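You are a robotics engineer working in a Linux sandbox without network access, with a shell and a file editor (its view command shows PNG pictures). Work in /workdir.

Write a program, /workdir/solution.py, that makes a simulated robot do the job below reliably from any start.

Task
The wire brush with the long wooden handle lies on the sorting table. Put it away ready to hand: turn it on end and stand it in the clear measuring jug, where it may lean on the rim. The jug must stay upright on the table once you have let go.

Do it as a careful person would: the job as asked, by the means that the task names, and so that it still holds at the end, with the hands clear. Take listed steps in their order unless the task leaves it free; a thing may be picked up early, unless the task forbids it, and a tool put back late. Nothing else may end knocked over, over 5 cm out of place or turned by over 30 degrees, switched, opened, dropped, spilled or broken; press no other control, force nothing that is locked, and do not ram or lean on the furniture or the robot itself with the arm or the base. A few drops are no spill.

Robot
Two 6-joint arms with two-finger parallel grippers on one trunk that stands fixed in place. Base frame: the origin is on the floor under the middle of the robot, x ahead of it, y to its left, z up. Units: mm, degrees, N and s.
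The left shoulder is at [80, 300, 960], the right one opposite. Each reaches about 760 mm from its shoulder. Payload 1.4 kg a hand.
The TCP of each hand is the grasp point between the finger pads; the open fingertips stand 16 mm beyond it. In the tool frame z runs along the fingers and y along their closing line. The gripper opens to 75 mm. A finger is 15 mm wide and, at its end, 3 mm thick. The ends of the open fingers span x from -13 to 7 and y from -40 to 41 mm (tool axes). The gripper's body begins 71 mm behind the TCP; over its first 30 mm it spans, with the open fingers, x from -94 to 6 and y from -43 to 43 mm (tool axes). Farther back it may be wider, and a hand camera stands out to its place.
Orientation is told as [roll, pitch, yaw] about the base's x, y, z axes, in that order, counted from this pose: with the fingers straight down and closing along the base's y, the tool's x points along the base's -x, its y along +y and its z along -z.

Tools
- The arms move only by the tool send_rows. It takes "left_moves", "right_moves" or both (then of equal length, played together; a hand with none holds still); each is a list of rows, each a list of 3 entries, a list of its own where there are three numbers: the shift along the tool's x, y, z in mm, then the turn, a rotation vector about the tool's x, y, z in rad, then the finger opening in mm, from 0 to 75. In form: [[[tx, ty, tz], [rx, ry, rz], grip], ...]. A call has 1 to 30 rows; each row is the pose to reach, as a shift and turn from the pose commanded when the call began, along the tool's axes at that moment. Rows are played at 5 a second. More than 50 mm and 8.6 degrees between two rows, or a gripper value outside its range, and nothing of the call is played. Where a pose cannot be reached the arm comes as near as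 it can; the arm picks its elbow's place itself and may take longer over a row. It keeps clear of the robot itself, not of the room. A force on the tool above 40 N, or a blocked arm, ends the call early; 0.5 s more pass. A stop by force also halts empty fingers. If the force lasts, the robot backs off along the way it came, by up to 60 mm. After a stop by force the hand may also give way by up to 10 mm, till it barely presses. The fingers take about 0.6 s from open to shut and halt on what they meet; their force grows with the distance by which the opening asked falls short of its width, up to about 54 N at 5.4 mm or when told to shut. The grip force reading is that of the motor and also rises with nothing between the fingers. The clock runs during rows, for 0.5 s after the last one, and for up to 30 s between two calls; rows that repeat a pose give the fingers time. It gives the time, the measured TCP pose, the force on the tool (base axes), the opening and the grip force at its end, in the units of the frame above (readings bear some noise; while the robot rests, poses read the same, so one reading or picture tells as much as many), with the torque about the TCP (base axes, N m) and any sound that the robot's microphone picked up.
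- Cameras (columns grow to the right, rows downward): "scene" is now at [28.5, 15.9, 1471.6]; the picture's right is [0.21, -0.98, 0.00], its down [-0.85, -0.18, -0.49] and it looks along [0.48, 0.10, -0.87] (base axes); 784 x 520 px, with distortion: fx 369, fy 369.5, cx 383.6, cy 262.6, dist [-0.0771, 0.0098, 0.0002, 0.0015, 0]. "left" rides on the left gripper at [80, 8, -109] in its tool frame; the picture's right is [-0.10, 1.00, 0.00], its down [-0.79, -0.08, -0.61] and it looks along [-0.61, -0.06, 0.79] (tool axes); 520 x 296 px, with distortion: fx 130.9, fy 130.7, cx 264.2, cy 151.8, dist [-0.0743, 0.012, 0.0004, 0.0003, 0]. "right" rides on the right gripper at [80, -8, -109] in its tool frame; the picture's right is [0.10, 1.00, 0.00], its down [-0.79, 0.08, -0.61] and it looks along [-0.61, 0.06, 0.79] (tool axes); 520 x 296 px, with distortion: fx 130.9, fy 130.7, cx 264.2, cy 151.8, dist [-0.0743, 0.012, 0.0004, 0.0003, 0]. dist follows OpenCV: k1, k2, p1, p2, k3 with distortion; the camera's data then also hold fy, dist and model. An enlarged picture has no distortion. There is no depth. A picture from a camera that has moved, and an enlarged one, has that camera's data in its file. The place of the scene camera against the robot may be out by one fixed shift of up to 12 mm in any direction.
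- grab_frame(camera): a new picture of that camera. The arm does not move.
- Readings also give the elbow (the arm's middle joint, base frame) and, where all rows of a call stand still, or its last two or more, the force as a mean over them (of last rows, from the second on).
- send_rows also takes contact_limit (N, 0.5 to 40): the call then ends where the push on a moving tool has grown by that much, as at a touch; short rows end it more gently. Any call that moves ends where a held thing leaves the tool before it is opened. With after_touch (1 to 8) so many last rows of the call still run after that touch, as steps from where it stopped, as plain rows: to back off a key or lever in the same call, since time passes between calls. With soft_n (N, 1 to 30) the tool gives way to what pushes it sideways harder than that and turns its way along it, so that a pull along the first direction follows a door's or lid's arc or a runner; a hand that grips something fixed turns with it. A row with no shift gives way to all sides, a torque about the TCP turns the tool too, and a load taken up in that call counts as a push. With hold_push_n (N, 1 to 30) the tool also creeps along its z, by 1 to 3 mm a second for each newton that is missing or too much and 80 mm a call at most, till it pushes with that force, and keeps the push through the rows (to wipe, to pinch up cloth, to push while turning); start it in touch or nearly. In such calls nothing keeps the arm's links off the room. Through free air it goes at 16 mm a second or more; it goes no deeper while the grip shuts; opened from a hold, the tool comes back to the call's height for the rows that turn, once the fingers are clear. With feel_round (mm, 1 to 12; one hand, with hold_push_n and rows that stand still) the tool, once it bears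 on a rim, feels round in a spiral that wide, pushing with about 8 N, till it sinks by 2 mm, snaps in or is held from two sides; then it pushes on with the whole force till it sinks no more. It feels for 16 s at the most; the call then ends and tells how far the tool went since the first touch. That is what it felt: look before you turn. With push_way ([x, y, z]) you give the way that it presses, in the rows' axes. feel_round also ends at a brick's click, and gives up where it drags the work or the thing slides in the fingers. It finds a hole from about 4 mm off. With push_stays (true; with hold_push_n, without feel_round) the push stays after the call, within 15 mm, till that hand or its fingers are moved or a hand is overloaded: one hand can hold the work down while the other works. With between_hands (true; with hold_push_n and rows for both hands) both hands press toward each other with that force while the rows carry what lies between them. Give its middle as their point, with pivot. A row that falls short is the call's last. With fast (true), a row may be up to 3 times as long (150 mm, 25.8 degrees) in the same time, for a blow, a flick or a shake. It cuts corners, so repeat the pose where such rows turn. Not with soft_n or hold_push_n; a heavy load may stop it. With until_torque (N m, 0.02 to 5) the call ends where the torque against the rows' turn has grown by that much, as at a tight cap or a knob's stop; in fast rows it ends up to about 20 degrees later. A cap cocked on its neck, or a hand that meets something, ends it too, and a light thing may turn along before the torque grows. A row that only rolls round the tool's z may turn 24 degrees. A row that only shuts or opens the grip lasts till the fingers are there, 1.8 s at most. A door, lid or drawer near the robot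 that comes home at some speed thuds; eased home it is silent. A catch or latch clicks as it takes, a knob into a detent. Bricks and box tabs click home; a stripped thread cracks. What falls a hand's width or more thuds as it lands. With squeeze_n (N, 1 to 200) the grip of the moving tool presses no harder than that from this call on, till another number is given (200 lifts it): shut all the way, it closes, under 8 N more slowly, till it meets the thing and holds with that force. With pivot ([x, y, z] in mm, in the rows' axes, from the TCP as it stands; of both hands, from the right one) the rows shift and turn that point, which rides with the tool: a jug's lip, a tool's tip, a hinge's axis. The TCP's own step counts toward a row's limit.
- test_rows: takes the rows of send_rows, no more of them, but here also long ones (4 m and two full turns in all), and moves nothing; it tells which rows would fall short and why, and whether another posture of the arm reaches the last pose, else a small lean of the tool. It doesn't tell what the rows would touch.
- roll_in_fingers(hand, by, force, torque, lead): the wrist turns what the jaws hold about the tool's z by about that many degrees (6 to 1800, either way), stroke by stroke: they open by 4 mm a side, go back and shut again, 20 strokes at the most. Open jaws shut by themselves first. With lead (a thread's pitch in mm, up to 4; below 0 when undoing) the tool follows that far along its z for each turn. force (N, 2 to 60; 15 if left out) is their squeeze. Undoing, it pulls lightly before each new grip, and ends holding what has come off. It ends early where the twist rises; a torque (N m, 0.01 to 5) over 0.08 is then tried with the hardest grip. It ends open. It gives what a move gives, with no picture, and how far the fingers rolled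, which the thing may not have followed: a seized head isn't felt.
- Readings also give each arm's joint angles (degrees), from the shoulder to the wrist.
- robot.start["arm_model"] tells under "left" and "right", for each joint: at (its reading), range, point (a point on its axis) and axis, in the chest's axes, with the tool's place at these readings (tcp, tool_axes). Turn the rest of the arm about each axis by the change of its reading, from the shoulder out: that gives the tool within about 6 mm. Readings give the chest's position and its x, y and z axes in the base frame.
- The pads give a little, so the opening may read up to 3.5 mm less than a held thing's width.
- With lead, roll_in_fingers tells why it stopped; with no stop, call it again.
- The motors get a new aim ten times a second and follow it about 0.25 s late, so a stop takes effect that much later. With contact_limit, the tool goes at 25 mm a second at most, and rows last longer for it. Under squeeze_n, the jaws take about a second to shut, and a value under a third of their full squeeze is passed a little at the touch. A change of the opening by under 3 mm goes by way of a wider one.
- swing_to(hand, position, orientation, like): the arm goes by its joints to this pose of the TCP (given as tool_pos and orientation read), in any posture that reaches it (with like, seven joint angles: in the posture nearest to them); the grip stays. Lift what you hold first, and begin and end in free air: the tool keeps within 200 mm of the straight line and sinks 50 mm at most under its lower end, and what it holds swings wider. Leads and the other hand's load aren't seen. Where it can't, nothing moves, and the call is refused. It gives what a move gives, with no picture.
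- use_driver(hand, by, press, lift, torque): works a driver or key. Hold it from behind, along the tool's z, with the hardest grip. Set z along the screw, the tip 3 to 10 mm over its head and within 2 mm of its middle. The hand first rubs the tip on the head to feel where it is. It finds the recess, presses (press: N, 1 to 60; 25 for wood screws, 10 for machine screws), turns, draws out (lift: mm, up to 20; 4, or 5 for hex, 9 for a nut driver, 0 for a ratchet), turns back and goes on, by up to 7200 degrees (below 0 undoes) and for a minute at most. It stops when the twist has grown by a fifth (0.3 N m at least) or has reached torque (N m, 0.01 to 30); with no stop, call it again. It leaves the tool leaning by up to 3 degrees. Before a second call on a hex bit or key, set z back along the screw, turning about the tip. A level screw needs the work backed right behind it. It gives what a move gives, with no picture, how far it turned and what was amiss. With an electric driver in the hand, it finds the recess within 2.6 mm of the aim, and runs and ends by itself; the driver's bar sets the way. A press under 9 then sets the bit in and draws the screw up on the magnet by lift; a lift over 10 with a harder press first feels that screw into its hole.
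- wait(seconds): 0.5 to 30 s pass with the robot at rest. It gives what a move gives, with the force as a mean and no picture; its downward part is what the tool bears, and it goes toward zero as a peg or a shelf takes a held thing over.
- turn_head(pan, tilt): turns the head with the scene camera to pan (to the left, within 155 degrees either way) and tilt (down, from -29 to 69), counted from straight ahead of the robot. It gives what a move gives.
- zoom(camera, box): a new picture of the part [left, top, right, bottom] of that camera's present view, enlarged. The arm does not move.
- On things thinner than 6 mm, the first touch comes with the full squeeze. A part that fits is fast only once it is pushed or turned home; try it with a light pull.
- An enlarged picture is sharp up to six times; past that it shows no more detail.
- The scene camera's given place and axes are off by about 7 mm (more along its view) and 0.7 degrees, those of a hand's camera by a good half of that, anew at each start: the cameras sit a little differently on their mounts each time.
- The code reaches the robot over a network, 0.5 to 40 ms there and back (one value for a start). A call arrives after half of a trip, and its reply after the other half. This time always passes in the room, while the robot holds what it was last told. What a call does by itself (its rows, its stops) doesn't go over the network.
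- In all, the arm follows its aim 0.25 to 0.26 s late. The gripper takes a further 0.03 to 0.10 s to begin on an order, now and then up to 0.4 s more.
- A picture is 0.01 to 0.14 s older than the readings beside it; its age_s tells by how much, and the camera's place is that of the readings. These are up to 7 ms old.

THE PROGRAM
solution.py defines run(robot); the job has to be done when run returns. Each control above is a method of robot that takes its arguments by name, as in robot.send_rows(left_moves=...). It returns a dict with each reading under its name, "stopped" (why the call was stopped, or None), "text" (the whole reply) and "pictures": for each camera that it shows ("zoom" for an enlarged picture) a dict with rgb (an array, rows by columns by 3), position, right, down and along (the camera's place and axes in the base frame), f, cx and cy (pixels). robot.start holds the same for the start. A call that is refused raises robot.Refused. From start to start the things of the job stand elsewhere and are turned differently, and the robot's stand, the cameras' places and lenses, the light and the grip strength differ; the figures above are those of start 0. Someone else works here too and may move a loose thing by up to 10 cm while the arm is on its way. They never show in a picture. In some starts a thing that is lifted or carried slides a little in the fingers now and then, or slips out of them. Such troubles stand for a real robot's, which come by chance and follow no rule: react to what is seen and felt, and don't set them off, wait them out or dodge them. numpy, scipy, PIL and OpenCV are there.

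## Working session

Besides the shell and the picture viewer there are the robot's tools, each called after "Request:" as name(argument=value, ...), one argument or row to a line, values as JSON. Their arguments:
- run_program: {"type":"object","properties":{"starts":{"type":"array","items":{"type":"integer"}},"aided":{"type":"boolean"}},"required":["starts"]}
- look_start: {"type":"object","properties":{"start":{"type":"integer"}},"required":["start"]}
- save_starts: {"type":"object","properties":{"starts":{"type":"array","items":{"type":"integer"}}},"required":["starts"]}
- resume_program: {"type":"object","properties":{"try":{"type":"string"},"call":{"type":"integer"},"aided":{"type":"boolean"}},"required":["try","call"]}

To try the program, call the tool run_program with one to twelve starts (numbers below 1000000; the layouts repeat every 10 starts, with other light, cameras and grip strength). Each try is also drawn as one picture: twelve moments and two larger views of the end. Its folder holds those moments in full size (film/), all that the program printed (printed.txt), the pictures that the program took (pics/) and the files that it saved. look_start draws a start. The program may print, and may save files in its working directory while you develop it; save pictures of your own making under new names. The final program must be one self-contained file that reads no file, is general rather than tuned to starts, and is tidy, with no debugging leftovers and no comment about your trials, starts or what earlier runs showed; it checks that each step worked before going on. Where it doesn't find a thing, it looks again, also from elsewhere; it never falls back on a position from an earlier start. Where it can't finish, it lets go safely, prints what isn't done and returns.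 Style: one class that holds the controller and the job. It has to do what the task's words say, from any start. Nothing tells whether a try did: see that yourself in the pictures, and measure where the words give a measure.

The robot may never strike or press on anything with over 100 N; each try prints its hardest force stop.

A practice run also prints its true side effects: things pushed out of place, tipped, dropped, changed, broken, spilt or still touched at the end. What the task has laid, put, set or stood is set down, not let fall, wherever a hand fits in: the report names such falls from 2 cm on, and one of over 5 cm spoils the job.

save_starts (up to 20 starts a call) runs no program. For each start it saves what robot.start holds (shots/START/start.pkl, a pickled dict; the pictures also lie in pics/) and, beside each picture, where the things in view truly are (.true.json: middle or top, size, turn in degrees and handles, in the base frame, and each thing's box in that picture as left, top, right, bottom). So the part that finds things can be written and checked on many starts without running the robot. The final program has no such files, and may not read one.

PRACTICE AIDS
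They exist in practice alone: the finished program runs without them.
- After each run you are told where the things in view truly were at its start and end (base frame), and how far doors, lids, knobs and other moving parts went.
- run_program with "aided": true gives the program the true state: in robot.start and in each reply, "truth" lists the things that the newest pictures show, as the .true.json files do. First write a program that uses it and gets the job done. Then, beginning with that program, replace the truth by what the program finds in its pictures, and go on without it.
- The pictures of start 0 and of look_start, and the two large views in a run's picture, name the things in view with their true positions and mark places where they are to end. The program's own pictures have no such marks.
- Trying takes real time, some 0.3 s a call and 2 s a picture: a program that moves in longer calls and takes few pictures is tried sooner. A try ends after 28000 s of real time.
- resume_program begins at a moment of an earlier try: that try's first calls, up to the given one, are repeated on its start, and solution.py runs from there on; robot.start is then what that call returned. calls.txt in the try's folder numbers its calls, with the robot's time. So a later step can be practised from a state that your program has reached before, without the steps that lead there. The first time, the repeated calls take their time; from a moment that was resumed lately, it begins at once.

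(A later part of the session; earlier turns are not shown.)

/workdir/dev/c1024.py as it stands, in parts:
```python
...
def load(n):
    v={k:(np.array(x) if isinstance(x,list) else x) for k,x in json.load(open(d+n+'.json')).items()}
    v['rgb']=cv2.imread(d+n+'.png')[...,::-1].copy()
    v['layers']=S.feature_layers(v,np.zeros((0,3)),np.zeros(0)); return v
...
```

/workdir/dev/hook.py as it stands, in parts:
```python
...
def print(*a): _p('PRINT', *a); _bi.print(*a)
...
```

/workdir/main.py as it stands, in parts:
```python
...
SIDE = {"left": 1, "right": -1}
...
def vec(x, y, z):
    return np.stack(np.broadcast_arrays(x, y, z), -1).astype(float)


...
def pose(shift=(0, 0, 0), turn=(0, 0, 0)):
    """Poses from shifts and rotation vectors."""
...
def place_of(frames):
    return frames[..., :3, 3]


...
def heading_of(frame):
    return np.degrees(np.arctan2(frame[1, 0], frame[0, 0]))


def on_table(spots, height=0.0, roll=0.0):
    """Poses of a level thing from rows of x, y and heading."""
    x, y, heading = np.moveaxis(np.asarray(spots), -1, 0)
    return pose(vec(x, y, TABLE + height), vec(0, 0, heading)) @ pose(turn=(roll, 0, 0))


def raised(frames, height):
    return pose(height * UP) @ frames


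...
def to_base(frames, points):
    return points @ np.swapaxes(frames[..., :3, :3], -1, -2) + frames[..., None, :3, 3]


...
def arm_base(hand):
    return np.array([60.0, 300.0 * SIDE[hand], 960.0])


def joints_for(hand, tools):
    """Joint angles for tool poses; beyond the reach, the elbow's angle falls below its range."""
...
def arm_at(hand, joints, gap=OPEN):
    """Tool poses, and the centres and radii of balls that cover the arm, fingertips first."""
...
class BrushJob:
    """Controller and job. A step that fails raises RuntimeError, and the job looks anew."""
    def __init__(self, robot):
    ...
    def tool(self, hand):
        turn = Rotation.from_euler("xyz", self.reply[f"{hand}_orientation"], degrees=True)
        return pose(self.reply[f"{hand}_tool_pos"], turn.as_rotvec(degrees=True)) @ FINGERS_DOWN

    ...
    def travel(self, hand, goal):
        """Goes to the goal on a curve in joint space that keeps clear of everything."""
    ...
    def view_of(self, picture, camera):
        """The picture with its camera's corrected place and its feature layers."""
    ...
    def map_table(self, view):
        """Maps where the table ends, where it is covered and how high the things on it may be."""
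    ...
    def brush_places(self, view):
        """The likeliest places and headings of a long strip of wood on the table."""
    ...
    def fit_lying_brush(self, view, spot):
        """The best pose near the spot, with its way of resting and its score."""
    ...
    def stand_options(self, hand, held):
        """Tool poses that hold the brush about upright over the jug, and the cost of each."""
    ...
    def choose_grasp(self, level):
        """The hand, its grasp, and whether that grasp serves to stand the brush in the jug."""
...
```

View /workdir/dev/m2017.png

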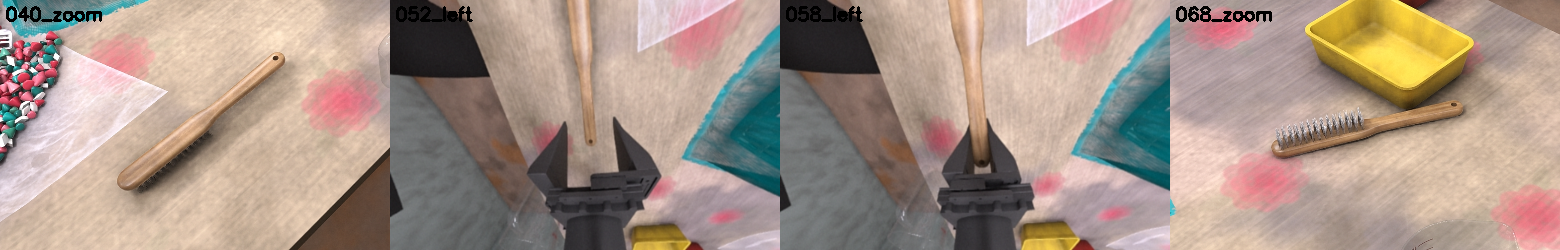

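```bash
cd /workdir && cat > dev/carry.py <<'E'
import sys,glob,os,json,re,importlib,time; sys.path.insert(0,'/workdir'); sys.path.insert(0,'/workdir/dev')
import cv2,numpy as np
from numpy.linalg import inv,norm
np.set_printoptions(precision=0,suppress=True,linewidth=200)
def pic(f):
    v={k:(np.array(x) if isinstance(x,list) else x) for k,x in json.load(open(f[:-4]+'.json')).items()}
    v['rgb']=cv2.imread(f)[...,::-1].copy(); return v
def ortho(R):
    u,_,vt=np.linalg.svd(R); return u@vt
def tool_from(v,hand):
    s=1 if hand=='left' else -1
    C=np.eye(4); C[:3,:3]=ortho(np.array([[-.1*s,1,0],[-.79,-.08*s,-.61],[-.61,-.06*s,.79]]).T); C[:3,3]=[80,8*s,-109]
    W=np.eye(4); W[:3,:3]=ortho(np.array([v['right'],v['down'],v['along']]).T); W[:3,3]=v['position']
    return W@inv(C)
def make(S,scene,jug_true):
    J=S.BrushJob.__new__(S.BrushJob)
    tools={h:S.pose((290,480*S.SIDE[h],1030),(0,0,38*S.SIDE[h]))@S.pose(turn=(0,-20,0))@S.FINGERS_DOWN for h in S.SIDE}
    J.tools=tools; J.tool=lambda h:J.tools[h]; J.gap=lambda h:72.
    class R: start={'stopped':None}; Refused=KeyError
    J.__init__(R); J.scene=scene; J.map_table(J.view_of(scene,'scene'))
    a=np.radians(jug_true[2]); J.jug=S.on_table([jug_true[0]-14*np.cos(a),jug_true[1]-14*np.sin(a),jug_true[2]])
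    J.rows=[]
    def play(hand,path):
        J.rows.append(np.vstack([S.joints_for(hand,J.aim[hand]),path])); J.aim[hand]=J.tools[hand]=S.arm_at(hand,path[-1])[0]
    J.play=play
    return J
def swing(S,J,hand):
    tools,cost=J.stand_options(hand,J.held)
    way=norm(S.joints_for(hand,tools)-S.joints_for(hand,J.tool(hand)),axis=-1)
    J.travel(hand,S.raised(tools[np.argmin(cost+np.sqrt(way)/8)],15)); return J.rows[-1]
def show(S,J,hand,rows):
    B=S.arm_at(hand,rows)[0]@J.held; c=S.to_base(B,S.BRUSH_BALANCE)[:,0]; v=np.gradient(c,axis=0)*5
    for k in range(len(rows)): print(k,rows[k],'balance',c[k]-[0,0,720],'v',v[k],'axis',B[k,:3,0]*100)
if __name__=='__main__':
    S=importlib.import_module(sys.argv[1]); d='/workdir/runs/025_start2017/pics/'
    J=make(S,pic(d+'037_scene.png'),(503,-71,133))
    ov=J.view_of(J.scene,'scene'); spot=next(J.brush_places(ov)); b,J.rest,sc=J.fit_lying_brush(J.view_of(pic(d+'040_zoom.png'),'scene'),spot)
    J.regrasps=1; hand,g,serves=J.choose_grasp(b); print(S.place_of(b),S.heading_of(b),hand,g[:3,3],g[:3,2]*100,serves)
    J.hand=hand; J.held=inv(g); J.aim[hand]=J.tools[hand]=tool_from(pic(d+'058_left.png'),hand)
    show(S,J,hand,swing(S,J,hand))
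    ends=S.to_base(S.on_table([869,2,106],15),S.vec(np.linspace(-133,133,9),0,0))
    for h in S.SIDE: print(h,'distance from arm base',norm(ends-S.arm_base(h),axis=1))
E
python3 dev/carry.py main
```

```text
[409. 241. 753.] 135.06218588767808 left [-70.   0.  -6.] [ 17.   0. -98.] True
0 [-22.  68.  42.  79.   4.  24.] balance [403. 243.  92.] v [ 2. 29. 35.] axis [-69.  73.  -1.]
1 [-22.  67.  42.  80.   4.  25.] balance [403. 249.  99.] v [ 9. 40. 47.] axis [-68.  73.  -0.]
2 [-20.  65.  43.  81.   5.  26.] balance [406. 259. 111.] v [39. 45. 54.] axis [-69.  73.  -1.]
3 [-18.  62.  43.  79.   4.  27.] balance [419. 266. 120.] v [75. 16. 29.] axis [-70.  71.  -9.]
4 [-16.  59.  43.  75.   2.  27.] balance [436. 265. 122.] v [ 90. -18.   5.] axis [-71.  67. -19.]
5 [-15.  58.  44.  71.  -1.  26.] balance [455. 259. 122.] v [ 98. -35.   4.] axis [-71.  64. -30.]
6 [-14.  56.  44.  67.  -4.  25.] balance [475. 251. 124.] v [104. -46.  11.] axis [-69.  60. -40.]
7 [-13.  54.  44.  63.  -6.  25.] balance [497. 241. 127.] v [108. -56.  22.] axis [-66.  56. -50.]
8 [-13.  53.  44.  58.  -9.  24.] balance [519. 229. 132.] v [108. -64.  35.] axis [-62.  51. -59.]
9 [-12.  52.  44.  54. -13.  23.] balance [540. 215. 141.] v [103. -71.  47.] axis [-57.  47. -68.]
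10 [-12.  50.  44.  50. -16.  22.] balance [560. 201. 151.] v [ 95. -77.  59.] axis [-51.  42. -75.]
11 [-12.  49.  45.  45. -19.  21.] balance [578. 185. 164.] v [ 83. -83.  68.] axis [-45.  38. -81.]
12 [-12.  48.  45.  41. -22.  20.] balance [593. 167. 179.] v [ 69. -89.  76.] axis [-38.  34. -86.]
13 [-12.  47.  46.  37. -25.  19.] balance [605. 149. 194.] v [ 52. -95.  81.] axis [-31.  30. -90.]
14 [-13.  46.  46.  34. -29.  19.] balance [614. 129. 211.] v [  34. -101.   82.] axis [-25.  25. -94.]
15 [-14.  44.  47.  30. -32.  18.] balance [619. 109. 227.] v [  14. -105.   80.] axis [-19.  21. -96.]
16 [-14.  43.  48.  27. -35.  17.] balance [620.  87. 243.] v [  -6. -108.   75.] axis [-13.  18. -98.]
17 [-16.  42.  49.  24. -38.  17.] balance [616.  66. 257.] v [ -26. -109.   67.] axis [ -9.  14. -99.]
18 [-17.  41.  50.  22. -41.  16.] balance [609.  44. 270.] v [ -43. -108.   57.] axis [ -5.  11. -99.]
19 [-18.  40.  51.  20. -44.  16.] balance [599.  22. 280.] v [ -59. -106.   47.] axis [  -2.    8. -100.]
20 [-20.  39.  52.  19. -47.  15.] balance [586.   1. 289.] v [ -73. -101.   36.] axis [  -0.    6. -100.]
21 [-21.  38.  53.  18. -49.  15.] balance [570. -18. 295.] v [-84. -96.  26.] axis [   1.    4. -100.]
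22 [-23.  37.  54.  17. -52.  15.] balance [552. -37. 299.] v [-94. -90.  17.] axis [   1.    2. -100.]
23 [-25.  36.  56.  16. -54.  15.] balance [533. -54. 302.] v [-84. -70.   9.] axis [   1.    1. -100.]
24 [-26.  35.  57.  16. -55.  15.] balance [519. -65. 303.] v [-53. -40.   3.] axis [   0.    0. -100.]
25 [-27.  35.  57.  16. -56.  15.] balance [511. -70. 303.] v [-36. -26.   1.] axis [  -0.    0. -100.]
left distance from arm base [973. 952. 931. 910. 891. 872. 855. 838. 822.]
right distance from arm base [892. 890. 890. 890. 892. 895. 900. 905. 912.]
```

```bash
cd /workdir && python3 - <<'E'
import glob,cv2,numpy as np
ims=[]
for d in sorted(glob.glob('runs/025_start*')):
    f=sorted(glob.glob(d+'/pics/*.png'))[-1]
    im=cv2.resize(cv2.imread(f),(392,260)); cv2.putText(im,d[-4:],(5,20),0,0.7,(0,0,0),2); ims.append(im)
cv2.imwrite('dev/ends025.png',np.vstack([np.hstack(ims[i:i+4]) for i in (0,4,8)]))
E
for d in runs/02[345]_start*; do cmp -s $d/solution.py solution.py || echo "differs: $d"; done
grep -c slipped runs/02[345]_start*/printed.txt | grep -v ':0'
grep -l '^Done' runs/02[345]_start*/printed.txt | wc -l
grep -n -E 'open\(|truth|pickle|import os' solution.py; python3 -m py_compile solution.py && echo compiles
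```

```text
runs/023_start1008/printed.txt:1
runs/024_start1024/printed.txt:3
runs/024_start1027/printed.txt:1
runs/025_start2000/printed.txt:2
runs/025_start2004/printed.txt:1
runs/025_start2010/printed.txt:1
runs/025_start2017/printed.txt:1
29
compiles
```

View /workdir/dev/ends025.png

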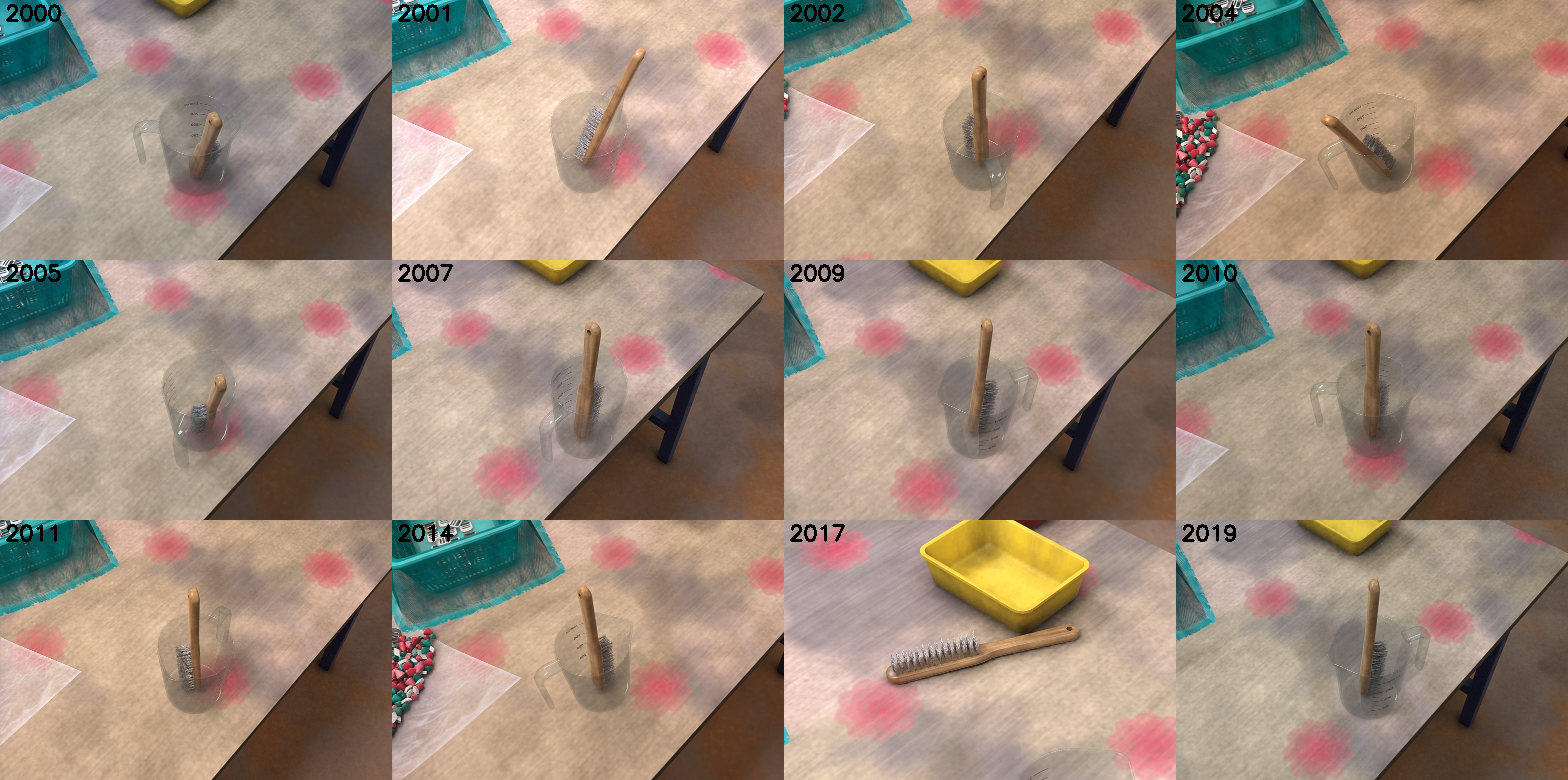

